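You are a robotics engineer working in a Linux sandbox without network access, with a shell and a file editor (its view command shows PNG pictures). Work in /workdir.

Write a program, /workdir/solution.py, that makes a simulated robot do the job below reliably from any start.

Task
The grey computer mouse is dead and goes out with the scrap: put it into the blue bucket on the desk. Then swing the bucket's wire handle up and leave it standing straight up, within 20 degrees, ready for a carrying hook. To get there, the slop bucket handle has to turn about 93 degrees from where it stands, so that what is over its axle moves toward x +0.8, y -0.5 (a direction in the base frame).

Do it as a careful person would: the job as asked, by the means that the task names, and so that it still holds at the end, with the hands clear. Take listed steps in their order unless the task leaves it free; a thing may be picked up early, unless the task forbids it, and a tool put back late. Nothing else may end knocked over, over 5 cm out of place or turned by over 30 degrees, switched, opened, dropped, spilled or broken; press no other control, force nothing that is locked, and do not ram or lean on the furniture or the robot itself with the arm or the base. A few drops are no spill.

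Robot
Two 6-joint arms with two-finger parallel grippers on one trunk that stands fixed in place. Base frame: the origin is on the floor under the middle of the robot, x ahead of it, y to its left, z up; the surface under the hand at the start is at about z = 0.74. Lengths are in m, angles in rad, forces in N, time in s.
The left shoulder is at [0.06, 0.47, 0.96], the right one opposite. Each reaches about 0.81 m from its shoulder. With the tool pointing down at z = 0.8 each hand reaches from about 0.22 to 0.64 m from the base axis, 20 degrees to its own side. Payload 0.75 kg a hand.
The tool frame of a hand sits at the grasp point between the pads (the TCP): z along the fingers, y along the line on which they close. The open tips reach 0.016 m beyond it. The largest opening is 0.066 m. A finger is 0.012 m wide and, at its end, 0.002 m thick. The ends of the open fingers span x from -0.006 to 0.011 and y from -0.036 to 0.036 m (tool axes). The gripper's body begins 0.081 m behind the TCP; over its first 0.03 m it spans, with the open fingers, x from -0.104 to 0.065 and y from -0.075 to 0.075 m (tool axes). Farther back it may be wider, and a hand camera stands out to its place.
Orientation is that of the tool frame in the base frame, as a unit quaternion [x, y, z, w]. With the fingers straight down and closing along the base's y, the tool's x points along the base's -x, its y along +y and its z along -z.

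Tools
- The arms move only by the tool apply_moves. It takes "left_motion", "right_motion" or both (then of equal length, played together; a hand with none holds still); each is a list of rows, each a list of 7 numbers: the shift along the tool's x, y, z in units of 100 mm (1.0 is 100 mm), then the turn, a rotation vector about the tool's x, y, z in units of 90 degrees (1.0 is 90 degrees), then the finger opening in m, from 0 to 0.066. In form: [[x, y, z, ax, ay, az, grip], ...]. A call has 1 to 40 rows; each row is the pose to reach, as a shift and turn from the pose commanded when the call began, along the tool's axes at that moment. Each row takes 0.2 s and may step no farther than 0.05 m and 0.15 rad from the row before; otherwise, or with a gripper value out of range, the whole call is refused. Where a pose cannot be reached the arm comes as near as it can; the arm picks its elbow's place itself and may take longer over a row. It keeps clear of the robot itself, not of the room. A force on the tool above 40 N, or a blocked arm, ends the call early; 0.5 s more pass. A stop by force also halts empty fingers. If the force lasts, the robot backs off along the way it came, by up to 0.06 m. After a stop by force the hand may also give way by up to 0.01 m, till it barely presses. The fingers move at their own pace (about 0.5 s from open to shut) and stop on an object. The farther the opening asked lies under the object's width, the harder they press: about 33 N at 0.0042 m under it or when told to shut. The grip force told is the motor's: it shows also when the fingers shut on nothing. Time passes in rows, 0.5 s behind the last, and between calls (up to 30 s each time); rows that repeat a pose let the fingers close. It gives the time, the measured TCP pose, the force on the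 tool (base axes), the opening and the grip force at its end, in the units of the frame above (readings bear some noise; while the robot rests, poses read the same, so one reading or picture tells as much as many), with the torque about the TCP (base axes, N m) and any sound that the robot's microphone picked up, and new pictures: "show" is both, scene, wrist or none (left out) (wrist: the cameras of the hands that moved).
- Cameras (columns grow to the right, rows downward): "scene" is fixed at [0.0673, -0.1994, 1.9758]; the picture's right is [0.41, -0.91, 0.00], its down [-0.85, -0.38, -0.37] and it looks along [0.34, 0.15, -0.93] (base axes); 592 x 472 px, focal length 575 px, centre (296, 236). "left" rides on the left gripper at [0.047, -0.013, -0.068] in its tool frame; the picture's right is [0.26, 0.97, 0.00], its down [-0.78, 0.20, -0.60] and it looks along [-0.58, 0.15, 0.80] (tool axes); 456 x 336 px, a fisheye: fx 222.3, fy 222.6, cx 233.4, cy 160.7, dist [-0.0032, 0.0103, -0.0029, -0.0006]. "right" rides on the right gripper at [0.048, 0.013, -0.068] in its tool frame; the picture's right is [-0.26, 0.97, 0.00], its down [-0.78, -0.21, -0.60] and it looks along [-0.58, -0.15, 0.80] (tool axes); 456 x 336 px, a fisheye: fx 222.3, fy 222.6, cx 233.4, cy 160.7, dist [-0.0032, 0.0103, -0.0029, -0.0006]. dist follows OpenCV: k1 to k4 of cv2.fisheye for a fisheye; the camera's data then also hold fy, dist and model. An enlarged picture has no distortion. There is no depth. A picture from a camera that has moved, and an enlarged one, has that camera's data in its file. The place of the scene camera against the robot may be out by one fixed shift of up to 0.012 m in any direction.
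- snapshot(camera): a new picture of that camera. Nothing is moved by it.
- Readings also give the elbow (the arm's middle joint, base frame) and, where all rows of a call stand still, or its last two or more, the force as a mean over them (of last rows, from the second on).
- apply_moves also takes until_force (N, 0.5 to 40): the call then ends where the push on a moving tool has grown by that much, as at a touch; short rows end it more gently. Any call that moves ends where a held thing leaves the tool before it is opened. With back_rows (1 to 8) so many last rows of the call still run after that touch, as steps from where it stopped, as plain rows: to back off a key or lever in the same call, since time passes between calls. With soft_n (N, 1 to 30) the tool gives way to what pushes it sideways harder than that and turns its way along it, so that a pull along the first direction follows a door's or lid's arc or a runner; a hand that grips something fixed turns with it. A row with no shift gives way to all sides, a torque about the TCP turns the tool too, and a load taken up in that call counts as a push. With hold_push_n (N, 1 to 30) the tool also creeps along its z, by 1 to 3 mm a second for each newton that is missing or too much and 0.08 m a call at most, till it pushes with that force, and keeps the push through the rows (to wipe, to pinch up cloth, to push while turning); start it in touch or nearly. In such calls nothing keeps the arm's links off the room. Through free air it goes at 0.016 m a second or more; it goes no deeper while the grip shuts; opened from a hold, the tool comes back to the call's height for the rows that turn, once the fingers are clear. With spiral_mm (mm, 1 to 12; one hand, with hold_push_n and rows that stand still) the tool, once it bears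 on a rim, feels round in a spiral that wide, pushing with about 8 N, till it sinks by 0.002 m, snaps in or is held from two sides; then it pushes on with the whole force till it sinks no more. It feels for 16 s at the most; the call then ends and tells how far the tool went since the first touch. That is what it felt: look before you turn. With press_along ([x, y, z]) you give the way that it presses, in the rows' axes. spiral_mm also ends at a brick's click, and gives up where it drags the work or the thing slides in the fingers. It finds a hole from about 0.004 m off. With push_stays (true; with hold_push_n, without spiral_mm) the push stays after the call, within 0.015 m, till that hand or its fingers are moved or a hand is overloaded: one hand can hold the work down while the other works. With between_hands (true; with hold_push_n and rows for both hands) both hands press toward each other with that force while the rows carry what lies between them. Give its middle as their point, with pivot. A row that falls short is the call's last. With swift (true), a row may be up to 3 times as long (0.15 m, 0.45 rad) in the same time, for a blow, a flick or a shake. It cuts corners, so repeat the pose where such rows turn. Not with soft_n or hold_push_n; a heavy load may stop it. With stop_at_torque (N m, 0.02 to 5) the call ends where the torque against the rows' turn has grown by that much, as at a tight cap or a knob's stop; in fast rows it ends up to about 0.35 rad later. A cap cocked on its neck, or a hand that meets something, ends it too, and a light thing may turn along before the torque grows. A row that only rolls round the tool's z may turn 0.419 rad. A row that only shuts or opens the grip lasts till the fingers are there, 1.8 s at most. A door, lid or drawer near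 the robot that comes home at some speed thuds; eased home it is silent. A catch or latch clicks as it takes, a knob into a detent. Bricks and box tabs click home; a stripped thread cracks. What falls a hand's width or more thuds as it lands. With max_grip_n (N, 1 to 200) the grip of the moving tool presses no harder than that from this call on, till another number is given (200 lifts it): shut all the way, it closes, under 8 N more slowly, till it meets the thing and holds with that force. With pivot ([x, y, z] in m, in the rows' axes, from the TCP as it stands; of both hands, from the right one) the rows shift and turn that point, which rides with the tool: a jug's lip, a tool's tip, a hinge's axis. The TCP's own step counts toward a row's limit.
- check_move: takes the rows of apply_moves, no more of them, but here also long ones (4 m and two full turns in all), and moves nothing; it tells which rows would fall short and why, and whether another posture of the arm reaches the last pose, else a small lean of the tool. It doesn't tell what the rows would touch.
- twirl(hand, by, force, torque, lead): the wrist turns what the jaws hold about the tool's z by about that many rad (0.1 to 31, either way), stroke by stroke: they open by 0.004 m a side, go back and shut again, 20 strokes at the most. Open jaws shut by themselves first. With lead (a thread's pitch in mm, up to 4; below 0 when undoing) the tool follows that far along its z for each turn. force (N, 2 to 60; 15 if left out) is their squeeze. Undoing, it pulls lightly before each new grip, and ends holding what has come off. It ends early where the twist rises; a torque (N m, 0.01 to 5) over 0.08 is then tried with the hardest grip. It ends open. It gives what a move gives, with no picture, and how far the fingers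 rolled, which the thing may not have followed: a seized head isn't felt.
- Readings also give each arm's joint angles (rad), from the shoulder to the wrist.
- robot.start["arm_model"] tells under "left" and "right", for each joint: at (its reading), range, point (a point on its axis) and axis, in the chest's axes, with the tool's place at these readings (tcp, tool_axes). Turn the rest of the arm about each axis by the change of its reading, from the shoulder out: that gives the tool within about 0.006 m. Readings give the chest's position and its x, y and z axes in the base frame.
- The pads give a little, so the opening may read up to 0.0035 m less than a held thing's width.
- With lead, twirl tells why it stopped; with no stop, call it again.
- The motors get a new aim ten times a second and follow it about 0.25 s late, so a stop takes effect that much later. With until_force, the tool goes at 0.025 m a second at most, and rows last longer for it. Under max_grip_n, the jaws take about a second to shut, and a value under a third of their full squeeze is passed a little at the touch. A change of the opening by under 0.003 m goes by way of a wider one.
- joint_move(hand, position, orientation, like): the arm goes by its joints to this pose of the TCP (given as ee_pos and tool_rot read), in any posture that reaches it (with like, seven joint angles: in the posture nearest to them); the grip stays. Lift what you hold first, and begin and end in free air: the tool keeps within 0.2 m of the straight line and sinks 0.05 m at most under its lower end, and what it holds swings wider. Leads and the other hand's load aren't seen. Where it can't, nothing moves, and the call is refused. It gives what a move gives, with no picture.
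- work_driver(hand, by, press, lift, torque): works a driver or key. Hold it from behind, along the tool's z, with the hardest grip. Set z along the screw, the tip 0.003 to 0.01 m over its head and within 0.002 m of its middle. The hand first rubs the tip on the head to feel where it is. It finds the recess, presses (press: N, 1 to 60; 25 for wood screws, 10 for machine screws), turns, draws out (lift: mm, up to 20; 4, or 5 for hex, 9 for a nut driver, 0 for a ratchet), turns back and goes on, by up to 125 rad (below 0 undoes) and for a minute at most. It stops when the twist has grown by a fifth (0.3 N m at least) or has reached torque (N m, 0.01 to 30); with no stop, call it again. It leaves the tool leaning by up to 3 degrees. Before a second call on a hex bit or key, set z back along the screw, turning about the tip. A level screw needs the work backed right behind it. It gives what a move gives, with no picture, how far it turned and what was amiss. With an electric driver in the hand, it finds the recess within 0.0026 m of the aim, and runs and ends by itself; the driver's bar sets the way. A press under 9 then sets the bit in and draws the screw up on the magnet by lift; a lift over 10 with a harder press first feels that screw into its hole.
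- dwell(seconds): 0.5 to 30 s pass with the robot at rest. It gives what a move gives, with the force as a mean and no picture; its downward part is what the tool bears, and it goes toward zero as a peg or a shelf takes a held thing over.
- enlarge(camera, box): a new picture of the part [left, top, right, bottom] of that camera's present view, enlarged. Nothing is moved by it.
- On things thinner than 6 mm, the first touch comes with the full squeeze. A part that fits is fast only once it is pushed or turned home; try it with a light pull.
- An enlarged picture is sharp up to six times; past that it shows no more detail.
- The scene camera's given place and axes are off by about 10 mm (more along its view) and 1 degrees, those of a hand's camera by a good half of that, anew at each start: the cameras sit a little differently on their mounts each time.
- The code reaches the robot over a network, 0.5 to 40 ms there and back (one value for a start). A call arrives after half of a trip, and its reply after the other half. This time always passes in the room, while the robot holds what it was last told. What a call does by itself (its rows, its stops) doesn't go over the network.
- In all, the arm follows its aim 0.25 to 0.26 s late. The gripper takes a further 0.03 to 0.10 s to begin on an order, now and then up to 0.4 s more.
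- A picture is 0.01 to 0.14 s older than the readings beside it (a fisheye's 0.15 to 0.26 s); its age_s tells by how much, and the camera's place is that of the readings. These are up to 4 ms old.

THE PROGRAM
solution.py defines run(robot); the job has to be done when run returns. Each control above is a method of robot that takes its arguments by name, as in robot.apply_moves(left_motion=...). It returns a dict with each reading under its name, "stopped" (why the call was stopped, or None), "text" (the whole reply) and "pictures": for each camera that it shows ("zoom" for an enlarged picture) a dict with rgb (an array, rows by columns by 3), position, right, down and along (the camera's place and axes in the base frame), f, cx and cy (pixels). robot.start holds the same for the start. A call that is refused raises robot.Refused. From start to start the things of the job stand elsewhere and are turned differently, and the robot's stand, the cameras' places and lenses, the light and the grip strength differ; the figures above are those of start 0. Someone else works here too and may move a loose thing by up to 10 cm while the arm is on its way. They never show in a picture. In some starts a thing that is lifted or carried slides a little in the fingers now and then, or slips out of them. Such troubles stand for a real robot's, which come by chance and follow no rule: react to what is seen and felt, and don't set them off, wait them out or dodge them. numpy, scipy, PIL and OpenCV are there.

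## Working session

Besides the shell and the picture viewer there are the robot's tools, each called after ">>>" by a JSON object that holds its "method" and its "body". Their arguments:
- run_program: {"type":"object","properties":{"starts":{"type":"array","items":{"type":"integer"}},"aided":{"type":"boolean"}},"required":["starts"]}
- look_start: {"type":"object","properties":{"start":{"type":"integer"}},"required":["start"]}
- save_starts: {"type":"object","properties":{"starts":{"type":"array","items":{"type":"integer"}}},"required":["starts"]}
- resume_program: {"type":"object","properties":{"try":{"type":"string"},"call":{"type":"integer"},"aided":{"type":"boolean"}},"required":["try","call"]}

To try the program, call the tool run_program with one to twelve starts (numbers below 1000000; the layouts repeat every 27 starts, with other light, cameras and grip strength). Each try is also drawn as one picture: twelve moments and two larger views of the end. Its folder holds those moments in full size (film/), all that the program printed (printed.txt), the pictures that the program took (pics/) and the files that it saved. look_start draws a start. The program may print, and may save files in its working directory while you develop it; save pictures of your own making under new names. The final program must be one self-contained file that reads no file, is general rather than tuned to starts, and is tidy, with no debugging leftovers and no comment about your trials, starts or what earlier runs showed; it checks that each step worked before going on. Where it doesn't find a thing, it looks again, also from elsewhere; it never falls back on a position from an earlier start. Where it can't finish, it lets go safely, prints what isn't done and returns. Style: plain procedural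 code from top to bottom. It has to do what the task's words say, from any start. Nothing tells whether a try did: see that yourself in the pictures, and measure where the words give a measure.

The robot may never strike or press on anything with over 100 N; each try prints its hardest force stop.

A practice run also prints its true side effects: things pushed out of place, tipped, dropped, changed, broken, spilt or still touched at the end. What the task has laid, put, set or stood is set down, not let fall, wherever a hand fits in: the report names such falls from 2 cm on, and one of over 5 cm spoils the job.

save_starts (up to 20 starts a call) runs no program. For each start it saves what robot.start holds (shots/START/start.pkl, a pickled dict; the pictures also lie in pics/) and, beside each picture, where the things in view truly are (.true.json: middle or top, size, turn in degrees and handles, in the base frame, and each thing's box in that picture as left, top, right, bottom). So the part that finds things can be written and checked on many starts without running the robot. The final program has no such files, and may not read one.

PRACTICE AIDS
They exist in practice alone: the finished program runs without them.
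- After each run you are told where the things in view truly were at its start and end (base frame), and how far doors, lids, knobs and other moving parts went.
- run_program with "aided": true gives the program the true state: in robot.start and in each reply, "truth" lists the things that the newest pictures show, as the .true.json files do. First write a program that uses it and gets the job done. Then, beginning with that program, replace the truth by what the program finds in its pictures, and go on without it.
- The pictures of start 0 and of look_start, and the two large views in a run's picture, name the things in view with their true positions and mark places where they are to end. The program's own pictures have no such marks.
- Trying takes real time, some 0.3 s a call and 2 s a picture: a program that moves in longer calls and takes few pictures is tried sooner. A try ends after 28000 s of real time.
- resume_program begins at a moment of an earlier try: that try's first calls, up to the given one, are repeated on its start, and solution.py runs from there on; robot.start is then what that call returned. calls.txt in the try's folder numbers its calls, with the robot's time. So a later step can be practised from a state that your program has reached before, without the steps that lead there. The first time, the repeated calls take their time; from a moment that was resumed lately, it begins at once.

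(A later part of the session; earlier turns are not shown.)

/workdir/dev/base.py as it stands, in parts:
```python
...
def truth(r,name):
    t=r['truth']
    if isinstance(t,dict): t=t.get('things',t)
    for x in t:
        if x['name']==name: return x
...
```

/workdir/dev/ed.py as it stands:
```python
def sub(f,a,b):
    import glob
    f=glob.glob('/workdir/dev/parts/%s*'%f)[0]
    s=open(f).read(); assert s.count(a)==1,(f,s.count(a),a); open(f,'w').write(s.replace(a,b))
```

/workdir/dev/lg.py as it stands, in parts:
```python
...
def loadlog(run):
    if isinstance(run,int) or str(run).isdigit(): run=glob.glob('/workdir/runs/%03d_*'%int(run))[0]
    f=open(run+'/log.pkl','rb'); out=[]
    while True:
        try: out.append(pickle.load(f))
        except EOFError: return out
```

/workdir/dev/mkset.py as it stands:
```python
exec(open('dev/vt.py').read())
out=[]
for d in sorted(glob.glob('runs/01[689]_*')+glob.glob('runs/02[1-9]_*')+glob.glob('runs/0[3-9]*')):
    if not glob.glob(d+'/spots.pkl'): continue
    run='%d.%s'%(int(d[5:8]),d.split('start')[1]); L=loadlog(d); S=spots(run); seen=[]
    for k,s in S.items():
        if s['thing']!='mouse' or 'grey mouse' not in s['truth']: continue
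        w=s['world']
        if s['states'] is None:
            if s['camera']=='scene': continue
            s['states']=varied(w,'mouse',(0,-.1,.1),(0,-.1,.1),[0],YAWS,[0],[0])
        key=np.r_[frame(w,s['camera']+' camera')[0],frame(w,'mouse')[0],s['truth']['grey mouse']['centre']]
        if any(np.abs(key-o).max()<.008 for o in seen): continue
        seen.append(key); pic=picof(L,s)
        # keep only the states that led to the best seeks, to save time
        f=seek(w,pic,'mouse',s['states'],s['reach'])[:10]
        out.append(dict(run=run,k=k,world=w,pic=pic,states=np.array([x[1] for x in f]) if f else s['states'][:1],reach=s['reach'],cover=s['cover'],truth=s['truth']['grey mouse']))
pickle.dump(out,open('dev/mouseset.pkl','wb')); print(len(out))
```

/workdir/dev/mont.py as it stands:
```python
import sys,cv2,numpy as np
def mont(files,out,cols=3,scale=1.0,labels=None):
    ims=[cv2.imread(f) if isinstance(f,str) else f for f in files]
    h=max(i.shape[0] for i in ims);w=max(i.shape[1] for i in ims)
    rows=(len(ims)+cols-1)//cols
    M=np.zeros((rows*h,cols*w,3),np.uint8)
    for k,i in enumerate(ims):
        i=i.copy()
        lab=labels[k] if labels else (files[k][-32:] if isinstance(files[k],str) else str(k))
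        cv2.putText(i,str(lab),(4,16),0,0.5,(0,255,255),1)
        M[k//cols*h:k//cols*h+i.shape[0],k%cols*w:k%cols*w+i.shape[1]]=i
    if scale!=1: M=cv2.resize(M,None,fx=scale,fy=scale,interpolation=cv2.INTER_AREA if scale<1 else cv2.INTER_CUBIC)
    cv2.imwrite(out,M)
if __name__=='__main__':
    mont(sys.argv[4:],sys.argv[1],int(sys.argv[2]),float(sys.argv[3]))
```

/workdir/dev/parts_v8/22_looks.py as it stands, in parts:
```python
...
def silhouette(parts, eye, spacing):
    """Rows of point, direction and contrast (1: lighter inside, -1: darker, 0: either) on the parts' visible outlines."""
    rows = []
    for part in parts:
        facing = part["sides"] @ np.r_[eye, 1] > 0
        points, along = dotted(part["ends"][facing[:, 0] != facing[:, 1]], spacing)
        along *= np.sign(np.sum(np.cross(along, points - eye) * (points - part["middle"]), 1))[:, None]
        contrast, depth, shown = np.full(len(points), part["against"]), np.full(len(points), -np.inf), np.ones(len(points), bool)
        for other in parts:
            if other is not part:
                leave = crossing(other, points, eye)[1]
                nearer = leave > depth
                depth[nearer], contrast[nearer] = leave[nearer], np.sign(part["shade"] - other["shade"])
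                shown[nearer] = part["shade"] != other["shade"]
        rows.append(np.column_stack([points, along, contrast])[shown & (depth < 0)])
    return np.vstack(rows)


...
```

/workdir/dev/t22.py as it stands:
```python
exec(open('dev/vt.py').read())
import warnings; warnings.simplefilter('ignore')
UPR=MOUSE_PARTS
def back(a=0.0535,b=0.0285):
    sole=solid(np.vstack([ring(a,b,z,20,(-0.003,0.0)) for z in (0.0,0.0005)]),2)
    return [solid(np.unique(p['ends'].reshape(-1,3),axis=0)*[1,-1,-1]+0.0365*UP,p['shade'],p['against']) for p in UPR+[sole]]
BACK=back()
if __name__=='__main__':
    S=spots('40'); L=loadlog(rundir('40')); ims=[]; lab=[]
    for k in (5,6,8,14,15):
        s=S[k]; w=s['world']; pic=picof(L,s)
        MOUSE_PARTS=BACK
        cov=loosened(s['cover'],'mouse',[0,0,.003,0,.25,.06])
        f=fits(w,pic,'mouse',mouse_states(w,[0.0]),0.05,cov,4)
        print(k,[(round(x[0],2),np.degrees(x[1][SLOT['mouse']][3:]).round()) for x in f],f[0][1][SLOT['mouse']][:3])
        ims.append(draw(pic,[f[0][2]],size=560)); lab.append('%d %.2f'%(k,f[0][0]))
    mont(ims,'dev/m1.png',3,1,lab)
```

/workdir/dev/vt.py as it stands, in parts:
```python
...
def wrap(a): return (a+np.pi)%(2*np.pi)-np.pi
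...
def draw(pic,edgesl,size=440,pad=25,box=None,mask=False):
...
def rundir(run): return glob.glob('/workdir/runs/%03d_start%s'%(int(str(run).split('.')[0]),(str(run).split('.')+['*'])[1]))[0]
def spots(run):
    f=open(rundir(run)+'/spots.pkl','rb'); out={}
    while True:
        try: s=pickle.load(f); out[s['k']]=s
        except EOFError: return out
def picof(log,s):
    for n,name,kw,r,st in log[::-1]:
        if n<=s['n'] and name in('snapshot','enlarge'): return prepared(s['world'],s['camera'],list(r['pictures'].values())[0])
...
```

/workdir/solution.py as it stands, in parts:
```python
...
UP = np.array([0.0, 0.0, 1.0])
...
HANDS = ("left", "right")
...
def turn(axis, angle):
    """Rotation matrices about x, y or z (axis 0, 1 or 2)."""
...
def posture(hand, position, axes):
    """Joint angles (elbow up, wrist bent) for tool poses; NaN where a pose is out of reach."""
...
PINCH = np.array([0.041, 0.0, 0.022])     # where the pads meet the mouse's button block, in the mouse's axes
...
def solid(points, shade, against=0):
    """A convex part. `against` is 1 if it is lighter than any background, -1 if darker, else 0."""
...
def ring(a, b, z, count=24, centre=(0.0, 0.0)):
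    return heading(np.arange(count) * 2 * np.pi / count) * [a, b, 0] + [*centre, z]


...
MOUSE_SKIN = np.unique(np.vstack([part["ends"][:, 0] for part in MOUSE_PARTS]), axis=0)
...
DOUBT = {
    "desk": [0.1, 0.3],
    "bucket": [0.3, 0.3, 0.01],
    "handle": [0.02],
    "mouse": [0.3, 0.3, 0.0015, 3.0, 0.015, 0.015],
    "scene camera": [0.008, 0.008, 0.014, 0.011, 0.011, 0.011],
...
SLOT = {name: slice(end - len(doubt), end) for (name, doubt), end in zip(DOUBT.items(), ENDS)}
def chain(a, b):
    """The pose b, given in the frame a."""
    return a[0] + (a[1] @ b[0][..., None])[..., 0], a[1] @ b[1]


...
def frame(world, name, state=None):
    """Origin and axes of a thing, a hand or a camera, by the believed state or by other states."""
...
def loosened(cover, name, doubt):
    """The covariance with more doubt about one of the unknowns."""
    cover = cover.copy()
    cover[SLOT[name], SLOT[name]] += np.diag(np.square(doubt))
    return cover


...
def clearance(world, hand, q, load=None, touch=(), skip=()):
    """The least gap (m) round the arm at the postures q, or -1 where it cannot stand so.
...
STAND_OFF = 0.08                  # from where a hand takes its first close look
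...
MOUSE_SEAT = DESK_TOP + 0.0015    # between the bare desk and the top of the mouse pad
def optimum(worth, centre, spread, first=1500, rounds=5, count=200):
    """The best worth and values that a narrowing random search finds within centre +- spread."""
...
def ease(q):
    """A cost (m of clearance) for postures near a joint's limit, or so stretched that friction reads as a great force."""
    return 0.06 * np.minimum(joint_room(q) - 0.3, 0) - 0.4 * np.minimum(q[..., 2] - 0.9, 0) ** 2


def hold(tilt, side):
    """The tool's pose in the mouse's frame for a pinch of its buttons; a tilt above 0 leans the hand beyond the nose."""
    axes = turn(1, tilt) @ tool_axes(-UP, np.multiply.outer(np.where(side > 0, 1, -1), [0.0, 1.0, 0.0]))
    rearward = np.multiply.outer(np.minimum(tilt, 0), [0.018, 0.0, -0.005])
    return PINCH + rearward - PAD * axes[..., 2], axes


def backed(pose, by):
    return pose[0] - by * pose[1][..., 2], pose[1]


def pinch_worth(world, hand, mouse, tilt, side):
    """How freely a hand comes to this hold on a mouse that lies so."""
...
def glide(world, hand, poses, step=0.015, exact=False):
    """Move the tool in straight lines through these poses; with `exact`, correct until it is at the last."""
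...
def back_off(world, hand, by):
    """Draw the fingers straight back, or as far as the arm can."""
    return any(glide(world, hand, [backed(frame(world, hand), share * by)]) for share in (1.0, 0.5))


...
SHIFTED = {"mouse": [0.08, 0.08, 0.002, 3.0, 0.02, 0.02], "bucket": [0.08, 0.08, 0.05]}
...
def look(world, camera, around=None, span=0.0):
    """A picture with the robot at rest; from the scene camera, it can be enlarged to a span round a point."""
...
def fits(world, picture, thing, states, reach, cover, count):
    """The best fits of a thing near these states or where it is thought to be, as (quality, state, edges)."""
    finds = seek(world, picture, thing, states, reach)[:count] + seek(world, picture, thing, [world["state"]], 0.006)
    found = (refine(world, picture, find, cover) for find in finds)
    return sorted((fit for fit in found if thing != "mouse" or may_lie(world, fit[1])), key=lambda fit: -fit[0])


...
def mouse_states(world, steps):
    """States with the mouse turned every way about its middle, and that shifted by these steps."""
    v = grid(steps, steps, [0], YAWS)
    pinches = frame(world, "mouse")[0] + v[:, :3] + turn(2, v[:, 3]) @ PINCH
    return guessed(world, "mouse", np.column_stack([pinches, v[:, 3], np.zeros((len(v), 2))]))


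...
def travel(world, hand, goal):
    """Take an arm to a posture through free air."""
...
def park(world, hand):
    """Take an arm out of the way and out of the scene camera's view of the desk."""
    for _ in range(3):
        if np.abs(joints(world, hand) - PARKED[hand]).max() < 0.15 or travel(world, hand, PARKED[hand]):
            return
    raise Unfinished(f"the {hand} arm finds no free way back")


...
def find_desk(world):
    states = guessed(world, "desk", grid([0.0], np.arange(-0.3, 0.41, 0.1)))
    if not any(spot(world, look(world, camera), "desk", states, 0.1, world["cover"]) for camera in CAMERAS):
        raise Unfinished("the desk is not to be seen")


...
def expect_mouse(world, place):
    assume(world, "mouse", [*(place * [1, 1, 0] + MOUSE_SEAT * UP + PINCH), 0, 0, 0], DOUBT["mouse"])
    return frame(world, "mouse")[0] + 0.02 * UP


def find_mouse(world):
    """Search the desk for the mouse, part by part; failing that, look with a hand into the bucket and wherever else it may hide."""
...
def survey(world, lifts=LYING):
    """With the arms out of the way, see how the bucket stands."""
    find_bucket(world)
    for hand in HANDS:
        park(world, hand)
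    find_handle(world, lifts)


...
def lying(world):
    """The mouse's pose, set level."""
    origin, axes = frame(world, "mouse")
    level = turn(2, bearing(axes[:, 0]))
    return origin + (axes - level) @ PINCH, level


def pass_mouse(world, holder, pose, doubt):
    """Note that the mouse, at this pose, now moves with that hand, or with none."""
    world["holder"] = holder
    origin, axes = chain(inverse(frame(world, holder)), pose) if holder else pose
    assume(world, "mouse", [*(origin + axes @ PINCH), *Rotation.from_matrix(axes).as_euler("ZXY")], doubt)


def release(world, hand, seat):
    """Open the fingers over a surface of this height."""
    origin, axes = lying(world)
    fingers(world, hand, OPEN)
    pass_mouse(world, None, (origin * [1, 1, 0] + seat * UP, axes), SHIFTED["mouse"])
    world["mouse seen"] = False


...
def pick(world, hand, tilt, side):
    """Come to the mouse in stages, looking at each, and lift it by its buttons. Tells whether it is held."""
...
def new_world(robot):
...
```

View /workdir/dev/m1.png

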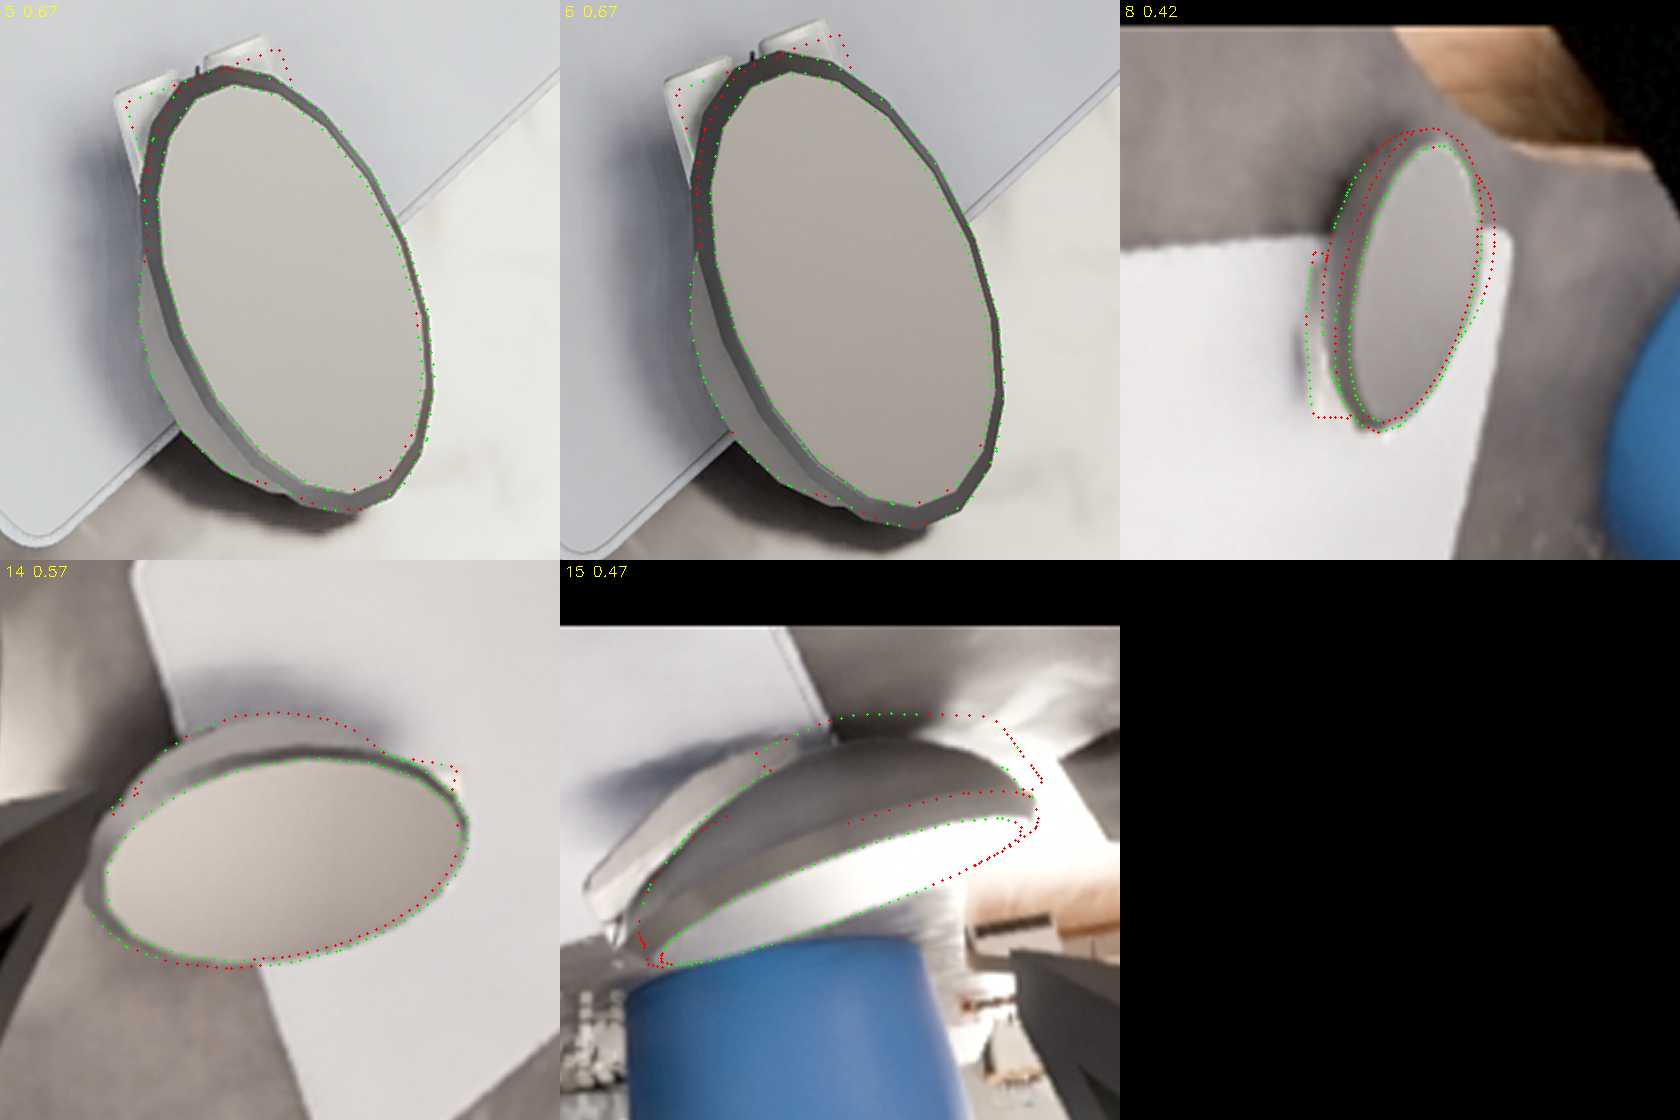

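```bash
cd /workdir && cat > dev/x_flip.py <<'E'


def _flip(world):
    rng = np.random.default_rng(int(world["robot"].start["pictures"]["scene"]["rgb"].sum()) % 10000)
    hand = "right"
    find_desk(world)
    survey(world)
    find_mouse(world)
    yaw0 = rng.uniform(-np.pi, np.pi)
    y0 = frame(world, "bucket")[0][1] - rng.uniform(0.27, 0.45)

    def poses(v, th):
        axes = turn(2, v[..., 4]) @ turn(1, -th)
        low = (axes[..., 2, :] @ MOUSE_SKIN.T).min(-1)
        o = np.stack([v[..., 2], v[..., 3], 0.746 - low], -1)
        return chain((o, axes), hold(v[..., 0], v[..., 1]))

    def worth(v):
        first = pinch_worth(world, hand, lying(world), v[:, 0], v[:, 1])
        q = np.array([posture(hand, *backed(poses(v, np.radians(112)), by)) for by in (0, 0.05)])
        g = (np.minimum(clearance(world, hand, q, touch=["desk"], skip=["mouse"]), 0.03) + ease(q)).min(0)
        return np.minimum(np.minimum(first, g), 0.012) + 0.002 * np.cos(v[:, 4] - yaw0) - 0.02 * np.abs(v[:, 3] - y0)

    best, v = optimum(worth, np.array([0.3, 0, 0.43, y0, 0]), np.array([0.55, 1, 0.05, 0.05, np.pi]), first=8000)
    print("flip plan", best, v.round(2))
    for _ in range(3):
        if pick(world, hand, v[0], v[1]):
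            break
        survey(world)
        find_mouse(world)
    p, r = poses(v, np.radians(112))
    print("travel", travel(world, hand, posture(hand, p + 0.03 * UP, r)))
    glide(world, hand, [(p, r)], 0.01)
    release(world, hand, MOUSE_SEAT)
    back_off(world, hand, 0.06)
    park(world, hand)
    look(world, "scene")
    print("flipped at call", SPY.n, SPY.truth['grey mouse'])
E
cat > dev/x_back.py <<'E'


def run(robot):
    world = new_world(robot)
    _flip(world)
    t = SPY.truth['grey mouse']
    c = np.array(t['centre'])
    st, cv = world["state"].copy(), world["cover"].copy()
    def shot(pic):
        expect_mouse(world, c)
        fits(world, pic, "mouse", [world["state"]], 0.01, world["cover"], 1)
    shot(look(world, "scene", c, 0.22))
    shot(look(world, "scene", c, 0.12))
    for hand in HANDS:
        a = np.radians(t['yaw'] + (90 if t['tilt'] < 90 else -90))
        pose = (c * [1, 1, 0] + MOUSE_SEAT * UP, turn(2, a))
        pass_mouse(world, None, pose, DOUBT["mouse"])
        b, v = optimum(lambda v: pinch_worth(world, hand, pose, v[:, 0], v[:, 1]), np.zeros(2), np.array([0.85, 1]), first=200, rounds=1)
        if b > 0 and travel(world, hand, posture(hand, *backed(chain(pose, hold(*v)), STAND_OFF))):
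            shot(look(world, hand))
            glide(world, hand, [backed(chain(pose, hold(*v)), 0.05)])
            shot(look(world, hand))
            back_off(world, hand, 0.04)
            park(world, hand)
    print(SPY.truth['grey mouse'])
E
cat dev/parts/*.py dev/x_flip.py dev/x_back.py dev/spy.py > solution.py
```

```text
(no output)
```

>>> {"method": "run_program", "body": {"starts": [0,2,14,20], "aided": true}}

```text
start 0: the program ran to its end; ended at 174 s after 110 calls; force stops 3, the hardest at 41 N; side effects: none; picture: runs/041_start0/film.png
truly, at the start (base frame, m): grey mouse middle [0.488, -0.402, 0.762], turned -118.0 degrees; slop bucket middle [0.457, 0.096, 0.872], turned -122.0 degrees; slop bucket handle middle [0.344, 0.166, 0.978], turned to 93.0 degrees (shut 93.0, open -93.0); grey headphones middle [0.52, -0.685, 1.121], turned -90.0 degrees; computer music button middle [0.376, 0.469, 0.788], slid to -0.0 (shut 0.0, open 0.003); computer backup button middle [0.376, 0.511, 0.788], slid to -0.0 (shut 0.0, open 0.003); computer write button middle [0.376, 0.553, 0.788], slid to -0.0 (shut 0.0, open 0.003); computer power button middle [0.376, 0.595, 0.788], slid to -0.0 (shut 0.0, open 0.003); white memory card middle [0.29, 0.41, 0.759], turned -90.0 degrees; green memory card middle [0.27, 0.41, 0.759], turned -90.0 degrees; black memory card middle [0.25, 0.41, 0.759], turned -90.0 degrees; red memory card middle [0.23, 0.41, 0.759], turned -90.0 degrees; blue memory card middle [0.21, 0.41, 0.759], turned -90.0 degrees; computer middle [0.45, 0.51, 0.785], turned -90.0 degrees; memory card rack middle [0.25, 0.41, 0.747], turned -90.0 degrees
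truly, at the end (base frame, m): grey mouse middle [0.488, -0.402, 0.762], turned -118.0 degrees; slop bucket middle [0.457, 0.096, 0.872], turned -122.0 degrees; slop bucket handle middle [0.344, 0.166, 0.978], turned to 93.0 degrees (shut 93.0, open -93.0); grey headphones middle [0.52, -0.685, 1.121], turned -90.0 degrees; computer write button middle [0.376, 0.553, 0.788], slid to -0.0 (shut 0.0, open 0.003); computer power button middle [0.376, 0.595, 0.788], slid to -0.0 (shut 0.0, open 0.003); computer backup button middle [0.376, 0.511, 0.788], slid to -0.0 (shut 0.0, open 0.003); computer music button middle [0.376, 0.469, 0.788], slid to -0.0 (shut 0.0, open 0.003); mouse mat middle [0.421, -0.3, 0.741], turned -180.0 degrees; blue memory card middle [0.21, 0.41, 0.759], turned -90.0 degrees; red memory card middle [0.23, 0.41, 0.759], turned -90.0 degrees; black memory card middle [0.25, 0.41, 0.759], turned -90.0 degrees; green memory card middle [0.27, 0.41, 0.759], turned -90.0 degrees; white memory card middle [0.29, 0.41, 0.759], turned -90.0 degrees; memory card rack middle [0.25, 0.41, 0.747], turned -90.0 degrees; computer middle [0.45, 0.51, 0.785], turned -90.0 degrees
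truly, parts that move: slop bucket handle turns from 93 (shut) to -93 (open) degrees: 93 at the start, 93 to 93 on the way, 93 at the end; computer music button slides from 0 (shut) to 3 (open) mm: -0 at the start, -0 to -0 on the way, -0 at the end; computer backup button slides from 0 (shut) to 3 (open) mm: -0 at the start, -0 to -0 on the way, -0 at the end; computer write button slides from 0 (shut) to 3 (open) mm: -0 at the start, -0 to -0 on the way, -0 at the end; computer power button slides from 0 (shut) to 3 (open) mm: -0 at the start, -0 to -0 on the way, -0 at the end
flip plan -0.012530546394054405 [ 0.46 -1.    0.38 -0.25 -1.04]
travel True
flipped at call 98 {'name': 'grey mouse', 'centre': [0.488, -0.402, 0.762], 'size': [0.073, 0.12, 0.038], 'yaw': -118.0, 'tilt': 0, 'foot_top_z': [0.743, 0.781]}
{'name': 'grey mouse', 'centre': [0.488, -0.402, 0.762], 'size': [0.073, 0.12, 0.038], 'yaw': -118.0, 'tilt': 0, 'foot_top_z': [0.743, 0.781]}

start 2: the program ran to its end; ended at 87 s after 60 calls; force stops 0; side effects: none; picture: runs/041_start2/film.png
truly, at the start (base frame, m): grey mouse middle [0.542, -0.302, 0.762], turned -118.0 degrees; slop bucket middle [0.46, 0.124, 0.872], turned -166.0 degrees; slop bucket handle middle [0.429, 0.253, 0.978], turned to 93.0 degrees (shut 93.0, open -93.0); grey headphones middle [0.52, -0.585, 1.121], turned -90.0 degrees; computer music button middle [0.376, 0.569, 0.788], slid to -0.0 (shut 0.0, open 0.003); white memory card middle [0.29, 0.51, 0.759], turned -90.0 degrees; blue memory card middle [0.21, 0.51, 0.759], turned -90.0 degrees; memory card rack middle [0.25, 0.51, 0.747], turned -90.0 degrees; computer middle [0.45, 0.61, 0.785], turned -90.0 degrees
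truly, at the end (base frame, m): grey mouse middle [0.528, -0.292, 0.762], turned -121.0 degrees; slop bucket middle [0.46, 0.124, 0.872], turned -166.0 degrees; slop bucket handle middle [0.429, 0.253, 0.978], turned to 93.0 degrees (shut 93.0, open -93.0); grey headphones middle [0.52, -0.585, 1.121], turned -90.0 degrees; blue memory card middle [0.21, 0.51, 0.759], turned -90.0 degrees; computer music button middle [0.376, 0.569, 0.788], slid to -0.0 (shut 0.0, open 0.003); white memory card middle [0.29, 0.51, 0.759], turned -90.0 degrees; computer backup button middle [0.376, 0.611, 0.788], slid to -0.0 (shut 0.0, open 0.003); memory card rack middle [0.25, 0.51, 0.747], turned -90.0 degrees; computer write button middle [0.376, 0.653, 0.788], slid to -0.0 (shut 0.0, open 0.003); computer middle [0.45, 0.61, 0.785], turned -90.0 degrees
truly, parts that move: slop bucket handle turns from 93 (shut) to -93 (open) degrees: 93 at the start, 93 to 93 on the way, 93 at the end; computer music button slides from 0 (shut) to 3 (open) mm: -0 at the start, -0 to -0 on the way, -0 at the end; computer backup button slides from 0 (shut) to 3 (open) mm: -0 at the start, -0 to -0 on the way, -0 at the end; computer write button slides from 0 (shut) to 3 (open) mm: -0 at the start, -0 to -0 on the way, -0 at the end; curved monitor power switch turns from 0 (shut) to 24 (open) degrees: 24 at the start, 24 to 24 on the way, 24 at the end; channel one fader slides from 0 (shut) to 55 (open) mm: -0 at the start, -0 to -0 on the way, -0 at the end
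flip plan -0.027809147687767724 [ 0.09  0.38  0.44 -0.3  -0.88]
travel True
flipped at call 48 {'name': 'grey mouse', 'centre': [0.528, -0.292, 0.762], 'size': [0.073, 0.12, 0.038], 'yaw': -121.0, 'tilt': 0, 'foot_top_z': [0.743, 0.781]}
{'name': 'grey mouse', 'centre': [0.528, -0.292, 0.762], 'size': [0.073, 0.12, 0.038], 'yaw': -121.0, 'tilt': 0, 'foot_top_z': [0.743, 0.781]}

start 14: the program ran to its end; ended at 79 s after 50 calls; force stops 0; side effects: none; picture: runs/041_start14/film.png
truly, at the start (base frame, m): grey mouse middle [0.486, -0.202, 0.762], turned -118.0 degrees; slop bucket middle [0.441, 0.266, 0.872], turned 39.0 degrees; slop bucket handle middle [0.524, 0.163, 0.978], turned to 93.0 degrees (shut 93.0, open -93.0); grey headphones middle [0.52, -0.485, 1.121], turned -90.0 degrees; computer music button middle [0.376, 0.669, 0.788], slid to -0.0 (shut 0.0, open 0.003); red memory card middle [0.23, 0.61, 0.759], turned -90.0 degrees; blue memory card middle [0.21, 0.61, 0.759], turned -90.0 degrees; memory card rack middle [0.25, 0.61, 0.747], turned -90.0 degrees; microphone boom middle [0.534, -0.7, 1.456], turned to 0.0 degrees (shut 0.0, open 70.0); computer backup button middle [0.376, 0.711, 0.788], slid to -0.0 (shut 0.0, open 0.003)
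truly, at the end (base frame, m): grey mouse middle [0.47, -0.206, 0.762], turned -16.0 degrees; slop bucket middle [0.441, 0.266, 0.872], turned 39.0 degrees; slop bucket handle middle [0.524, 0.163, 0.978], turned to 93.0 degrees (shut 93.0, open -93.0); grey headphones middle [0.52, -0.485, 1.121], turned -90.0 degrees; blue memory card middle [0.21, 0.61, 0.759], turned -90.0 degrees; red memory card middle [0.23, 0.61, 0.759], turned -90.0 degrees; memory card rack middle [0.25, 0.61, 0.747], turned -90.0 degrees; computer music button middle [0.376, 0.669, 0.788], slid to -0.0 (shut 0.0, open 0.003); computer backup button middle [0.376, 0.711, 0.788], slid to -0.0 (shut 0.0, open 0.003)
truly, parts that move: slop bucket handle turns from 93 (shut) to -93 (open) degrees: 93 at the start, 93 to 93 on the way, 93 at the end; computer music button slides from 0 (shut) to 3 (open) mm: -0 at the start, -0 to -0 on the way, -0 at the end; microphone boom turns from 0 (shut) to 70 (open) degrees: 0 at the start, 0 to 0 on the way, 0 at the end; computer backup button slides from 0 (shut) to 3 (open) mm: -0 at the start, -0 to -0 on the way, -0 at the end; curved monitor power switch turns from 0 (shut) to 24 (open) degrees: 24 at the start, 24 to 24 on the way, 24 at the end
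flip plan -0.014507896093687108 [ 0.12  1.    0.48 -0.16  1.41]
travel True
flipped at call 38 {'name': 'grey mouse', 'centre': [0.47, -0.206, 0.762], 'size': [0.073, 0.12, 0.038], 'yaw': -16.0, 'tilt': 168, 'foot_top_z': [0.73, 0.793]}
{'name': 'grey mouse', 'centre': [0.47, -0.206, 0.762], 'size': [0.073, 0.12, 0.038], 'yaw': -16.0, 'tilt': 168, 'foot_top_z': [0.73, 0.793]}

start 20: the program ran to its end; ended at 80 s after 54 calls; force stops 0; side effects: none; picture: runs/041_start20/film.png
truly, at the start (base frame, m): grey mouse middle [0.48, -0.302, 0.762], turned -118.0 degrees; slop bucket middle [0.465, 0.134, 0.872], turned -18.0 degrees; slop bucket handle middle [0.424, 0.008, 0.978], turned to 93.0 degrees (shut 93.0, open -93.0); grey headphones middle [0.52, -0.585, 1.121], turned -90.0 degrees; computer music button middle [0.376, 0.569, 0.788], slid to -0.0 (shut 0.0, open 0.003); computer backup button middle [0.376, 0.611, 0.788], slid to -0.0 (shut 0.0, open 0.003); blue memory card middle [0.21, 0.51, 0.759], turned -90.0 degrees; memory card rack middle [0.25, 0.51, 0.747], turned -90.0 degrees; computer write button middle [0.376, 0.653, 0.788], slid to -0.0 (shut 0.0, open 0.003); computer middle [0.45, 0.61, 0.785], turned -90.0 degrees; computer power button middle [0.376, 0.695, 0.788], slid to -0.0 (shut 0.0, open 0.003)
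truly, at the end (base frame, m): grey mouse middle [0.441, -0.207, 0.762], turned -127.0 degrees; slop bucket middle [0.465, 0.134, 0.872], turned -18.0 degrees; slop bucket handle middle [0.424, 0.008, 0.978], turned to 93.0 degrees (shut 93.0, open -93.0); grey headphones middle [0.52, -0.585, 1.121], turned -90.0 degrees; blue memory card middle [0.21, 0.51, 0.759], turned -90.0 degrees; computer music button middle [0.376, 0.569, 0.788], slid to -0.0 (shut 0.0, open 0.003); computer backup button middle [0.376, 0.611, 0.788], slid to -0.0 (shut 0.0, open 0.003); memory card rack middle [0.25, 0.51, 0.747], turned -90.0 degrees; computer write button middle [0.376, 0.653, 0.788], slid to -0.0 (shut 0.0, open 0.003); computer power button middle [0.376, 0.695, 0.788], slid to -0.0 (shut 0.0, open 0.003); mouse mat middle [0.413, -0.2, 0.741], turned -180.0 degrees; remote control pod middle [0.635, -0.525, 0.848], turned -110.0 degrees; computer middle [0.45, 0.61, 0.785], turned -90.0 degrees
truly, parts that move: slop bucket handle turns from 93 (shut) to -93 (open) degrees: 93 at the start, 93 to 93 on the way, 93 at the end; computer music button slides from 0 (shut) to 3 (open) mm: -0 at the start, -0 to -0 on the way, -0 at the end; computer backup button slides from 0 (shut) to 3 (open) mm: -0 at the start, -0 to -0 on the way, -0 at the end; computer write button slides from 0 (shut) to 3 (open) mm: -0 at the start, -0 to -0 on the way, -0 at the end; computer power button slides from 0 (shut) to 3 (open) mm: -0 at the start, -0 to -0 on the way, -0 at the end; channel one pan knob turns from 0 (shut) to 240 (open) degrees: 120 at the start, 120 to 120 on the way, 120 at the end; channel one fader slides from 0 (shut) to 55 (open) mm: -0 at the start, -0 to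 -0 on the way, -0 at the end
flip plan -0.013082131505980837 [ 0.13  0.35  0.48 -0.23 -0.48]
travel True
flipped at call 39 {'name': 'grey mouse', 'centre': [0.441, -0.207, 0.762], 'size': [0.073, 0.12, 0.038], 'yaw': -127.0, 'tilt': 168, 'foot_top_z': [0.73, 0.793]}
{'name': 'grey mouse', 'centre': [0.441, -0.207, 0.762], 'size': [0.073, 0.12, 0.038], 'yaw': -127.0, 'tilt': 168, 'foot_top_z': [0.73, 0.793]}
```

```bash
cd /workdir && cp dev/solution_v8.py solution.py; cat > dev/t23.py <<'E'
exec(open('dev/vt.py').read())
import warnings; warnings.simplefilter('ignore')
UPR=MOUSE_PARTS
def pts(p): return np.unique(p['ends'].reshape(-1,3),axis=0)
def back(roll=-10.4,pitch=-6,a=0.0545,b=0.0293,sh=(0,2,1,3,3,0,2)):
    s=ring(a,b,0.0,20,(-0.003,0.0))
    P=[np.vstack([ring(0.0582,0.0313,0.0055,20,(-.003,0)),s])]+[pts(p) for p in UPR[1:]]+[np.vstack([s-0.0001*UP,s-0.0003*UP])]
    R=turn(0,np.radians(roll))@turn(1,np.radians(pitch))@turn(0,np.pi)
    P=[p@R.T for p in P]; low=min(p[:,2].min() for p in P); off=np.r_[(PINCH-R@PINCH)[:2],-low]
    back.info=off,R@PINCH+off
    return [solid(p+off,s,g) for p,s,g in zip(P,sh,[0,0,0,0,0,-1,0])]
def data():
    out=[]
    for run in ('40','41.14','41.20'):
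        S=spots(run); L=loadlog(rundir(run)); seen=set()
        for k,s in S.items():
            t=s['truth'].get('grey mouse')
            if s['thing']=='mouse' and t and t['tilt']>150 and s['n'] not in seen:
                seen.add(s['n']); out.append((run,k,s['world'],picof(L,s),t))
    return out
if __name__=='__main__':
    D=data()
    for roll,pitch in ((-10.4,-6),(10.4,-6),(-10.4,6),(0,-12),(0,0)):
        MOUSE_PARTS=back(roll,pitch); ims=[]; lab=[]; print(roll,pitch,back.info)
        for run,k,w,pic,t in D:
            f=fits(w,pic,'mouse',mouse_states(w,[0.0]),0.05,loosened(w['cover'],'mouse',SHIFTED['mouse']),4)
            dy=[np.degrees(wrap(x[1][SLOT['mouse']][3]-np.radians(t['yaw']-90))) for x in f]
            print('  %.2f/%.2f(%d)'%(max([0]+[x[0] for x,d in zip(f,dy) if abs(d)<20]),max([0]+[x[0] for x,d in zip(f,dy) if abs(d)>20]),dy[0]),end='')
            ims.append(draw(pic,[f[0][2]],size=420)); lab.append('%s %d %.2f'%(run,k,f[0][0]))
        print(); mont(ims,'dev/m_%d_%d.png'%(roll,pitch),4,1,lab)
E
python dev/t23.py
```

```text
-10.4 -6 (array([-0.0021,  0.0032,  0.0393]), array([0.041, 0.   , 0.022]))
  0.61/0.39(-2)  0.61/0.40(-1)  0.44/0.37(14)  0.59/0.31(0)  0.18/0.31(22)  0.54/0.42(3)  0.54/0.43(3)  0.31/0.27(0)  0.27/0.26(0)  0.38/0.31(-3)  0.46/0.36(-2)  0.00/0.18(-144)  0.00/0.29(79)
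10.4 -6 (array([-0.0021, -0.0032,  0.0393]), array([0.041, 0.   , 0.022]))
  0.48/0.48(175)  0.48/0.48(-1)  0.34/0.36(26)  0.61/0.22(-4)  0.26/0.31(48)  0.52/0.38(1)  0.52/0.38(1)  0.32/0.23(-3)  0.30/0.20(-1)  0.35/0.30(0)  0.40/0.37(0)  0.00/0.28(100)  0.00/0.23(-55)
-10.4 6 (array([0.0025, 0.0047, 0.0398]), array([0.041 , 0.    , 0.0141]))
  0.61/0.45(-4)  0.60/0.47(-4)  0.00/0.44(26)  0.37/0.40(177)  0.00/0.31(32)  0.46/0.55(-178)  0.47/0.55(-178)  0.00/0.35(-151)  0.00/0.40(-156)  0.35/0.34(0)  0.40/0.39(0)  0.00/0.15(-139)  0.00/0.23(90)
0 -12 (array([-0.0037,  0.    ,  0.0387]), array([0.041 , 0.    , 0.0257]))
  0.70/0.46(0)  0.69/0.47(0)  0.51/0.39(3)  0.63/0.26(0)  0.53/0.23(4)  0.66/0.41(0)  0.64/0.42(0)  0.55/0.23(0)  0.54/0.29(0)  0.46/0.28(0)  0.54/0.33(0)  0.49/0.21(0)  0.42/0.25(0)
0 0 (array([0.    , 0.    , 0.0363]), array([0.041 , 0.    , 0.0143]))
  0.64/0.52(-3)  0.64/0.52(-3)  0.46/0.43(13)  0.60/0.44(-3)  0.23/0.49(-143)  0.49/0.45(0)  0.47/0.46(0)  0.32/0.29(-2)  0.32/0.26(-2)  0.37/0.33(-1)  0.42/0.40(-2)  0.00/0.23(110)  0.00/0.25(-143)
```

View /workdir/dev/m_0_-12.png

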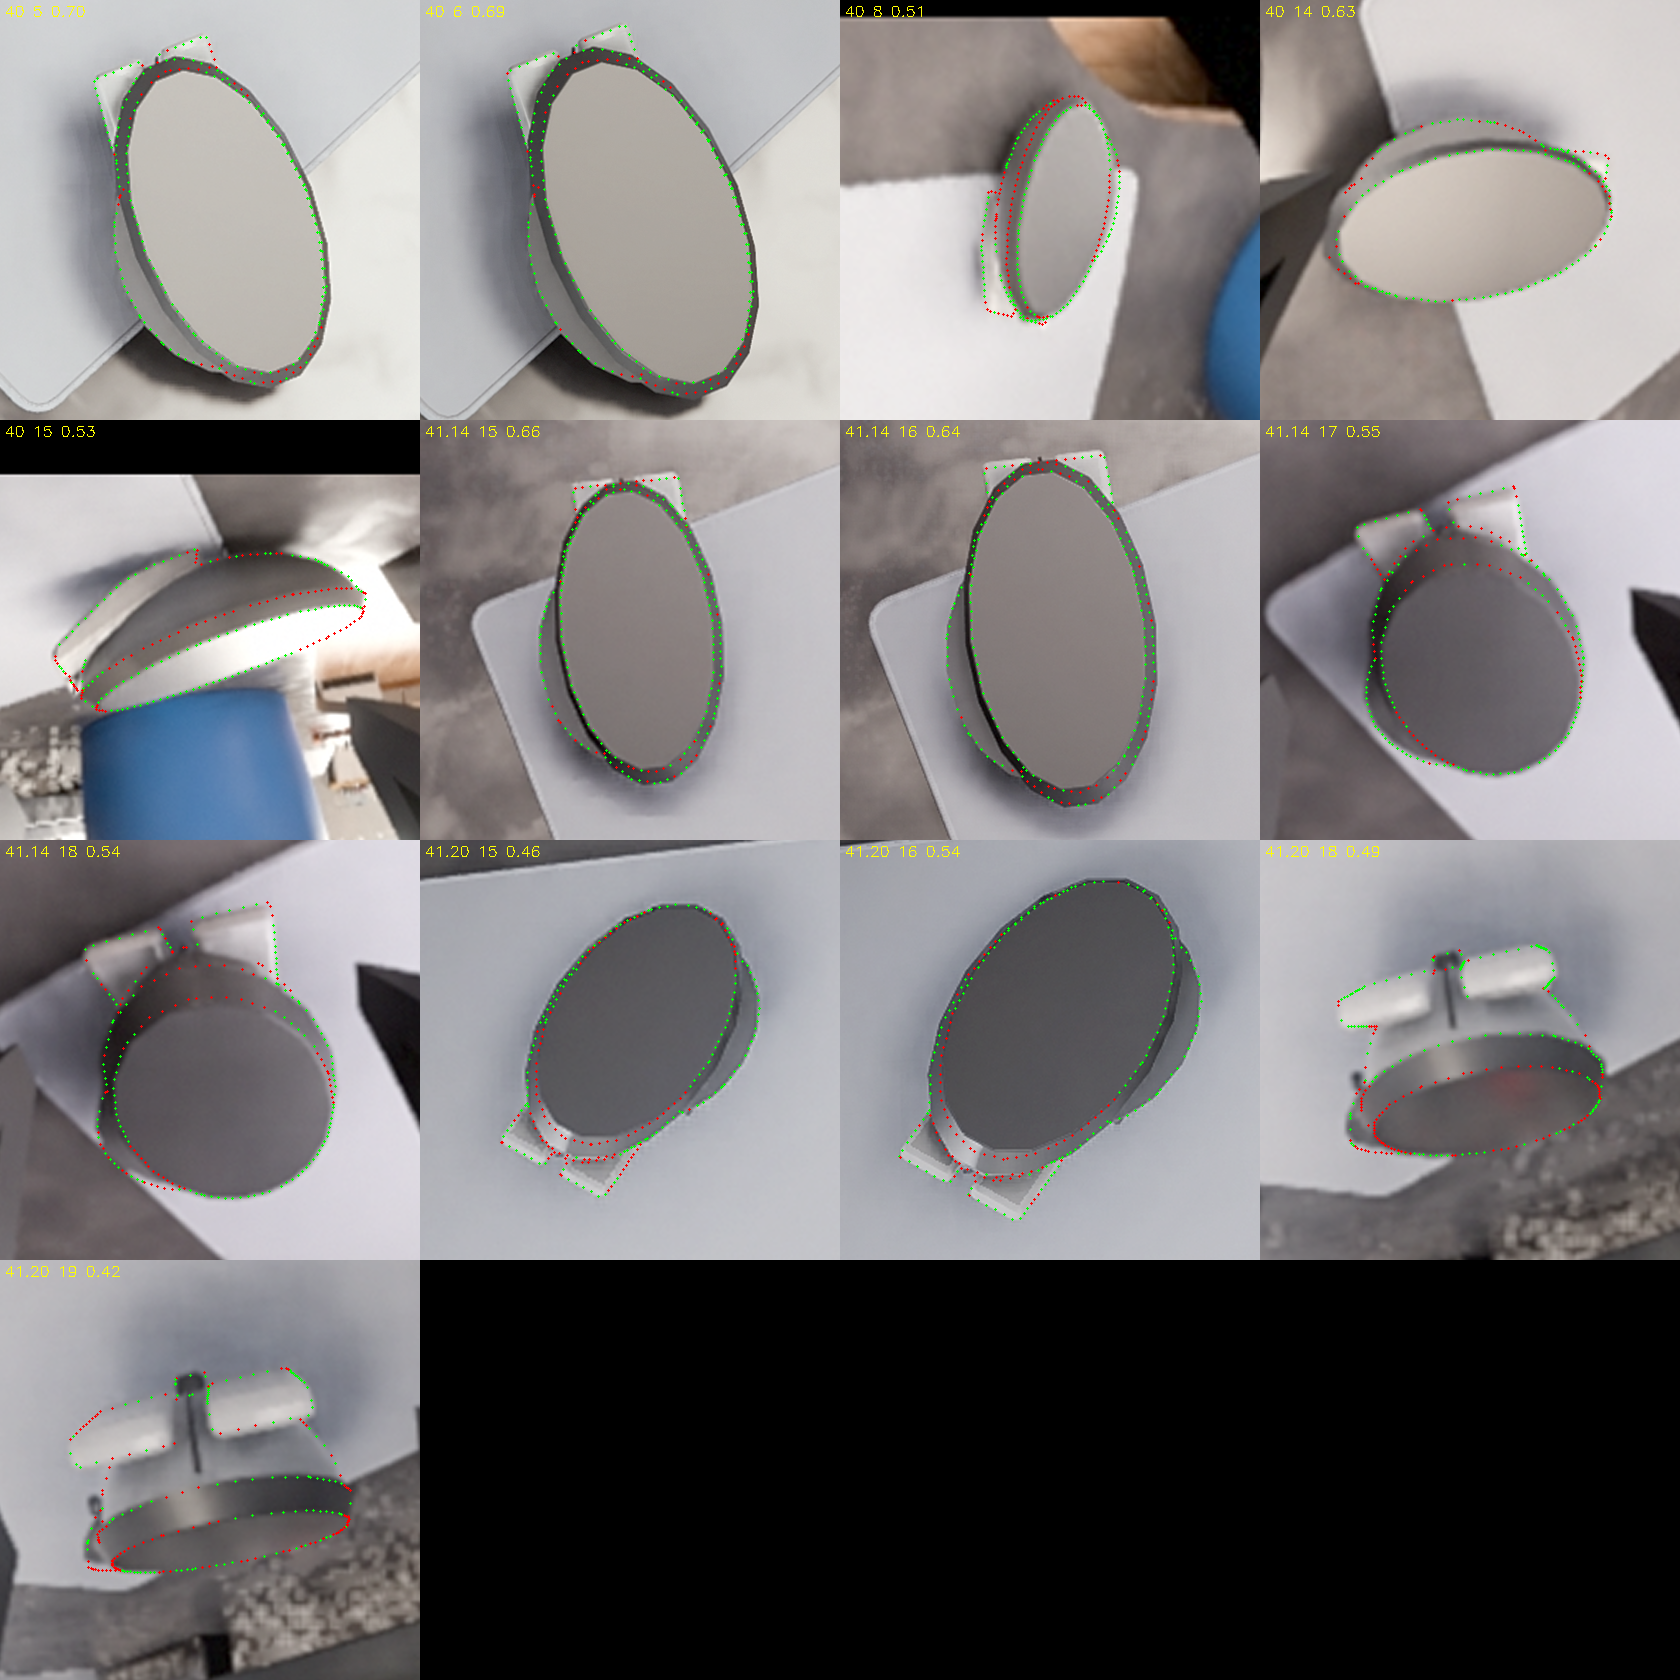

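```bash
cd /workdir && python - <<'E'
exec(open('dev/ed.py').read())
sub('22','''leave[nearer], np.sign(part["shade"] - other["shade"])''','''leave[nearer], np.nan_to_num(np.sign(part["shade"] - other["shade"]))''')
E
cat > dev/t24.py <<'E'
src=open('dev/t23.py').read(); exec(src[:src.index("if __name__")])
D=data(); nan=np.nan
for name,parts in (('upright',UPR),('a',back(0,-12,.053,.0285)),('nan',back(0,-12,.053,.0285,(0,2,1,3,3,0,nan))),('nan52',back(0,-12,.052,.028,(0,2,1,3,3,0,nan))),('nan nan',back(0,-12,.053,.0285,(nan,2,1,3,3,0,nan))),('nosole',back(0,-12,.053,.0285)[:-1])):
    MOUSE_PARTS=parts; print('%8s'%name,end='')
    for run,k,w,pic,t in D:
        f=fits(w,pic,'mouse',mouse_states(w,[0.0]),0.05,loosened(w['cover'],'mouse',SHIFTED['mouse']),4)
        dy=[np.degrees(wrap(x[1][SLOT['mouse']][3]-np.radians(t['yaw']-90))) for x in f]
        print('  %.2f/%.2f'%(max([0]+[x[0] for x,d in zip(f,dy) if abs(d)<20]),max([0]+[x[0] for x,d in zip(f,dy) if abs(d)>20])),end='')
    print()
E
python dev/t24.py; (time python dev/mkset.py) 2>&1 | tail -5
```

```text
 upright  0.25/0.40  0.29/0.40  0.30/0.32  0.40/0.29  0.00/0.29  0.36/0.34  0.38/0.29  0.25/0.13  0.30/0.31  0.25/0.21  0.31/0.26  0.00/0.23  0.00/0.29
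       a  0.62/0.33  0.64/0.35  0.49/0.00  0.67/0.28  0.54/0.23  0.58/0.32  0.56/0.35  0.53/0.20  0.54/0.22  0.46/0.30  0.53/0.34  0.51/0.25  0.45/0.27
     nan  0.62/0.33  0.64/0.32  0.51/0.00  0.68/0.26  0.54/0.34  0.58/0.30  0.56/0.34  0.59/0.25  0.63/0.23  0.52/0.36  0.59/0.40  0.59/0.17  0.49/0.30
   nan52  0.55/0.35  0.58/0.00  0.49/0.00  0.65/0.17  0.54/0.31  0.53/0.30  0.54/0.31  0.58/0.23  0.61/0.22  0.50/0.34  0.54/0.37  0.57/0.20  0.47/0.29
 nan nan  0.62/0.37  0.64/0.37  0.52/0.33  0.68/0.30  0.63/0.25  0.58/0.32  0.57/0.34  0.59/0.24  0.63/0.23  0.54/0.36  0.62/0.40  0.59/0.20  0.49/0.29
  nosole  0.67/0.27  0.69/0.30  0.48/0.33  0.62/0.00  0.25/0.43  0.63/0.30  0.61/0.35  0.57/0.33  0.60/0.27  0.57/0.35  0.62/0.39  0.60/0.30  0.46/0.22
1372

real	3m45.120s
user	3m39.962s
sys	0m4.321s
```

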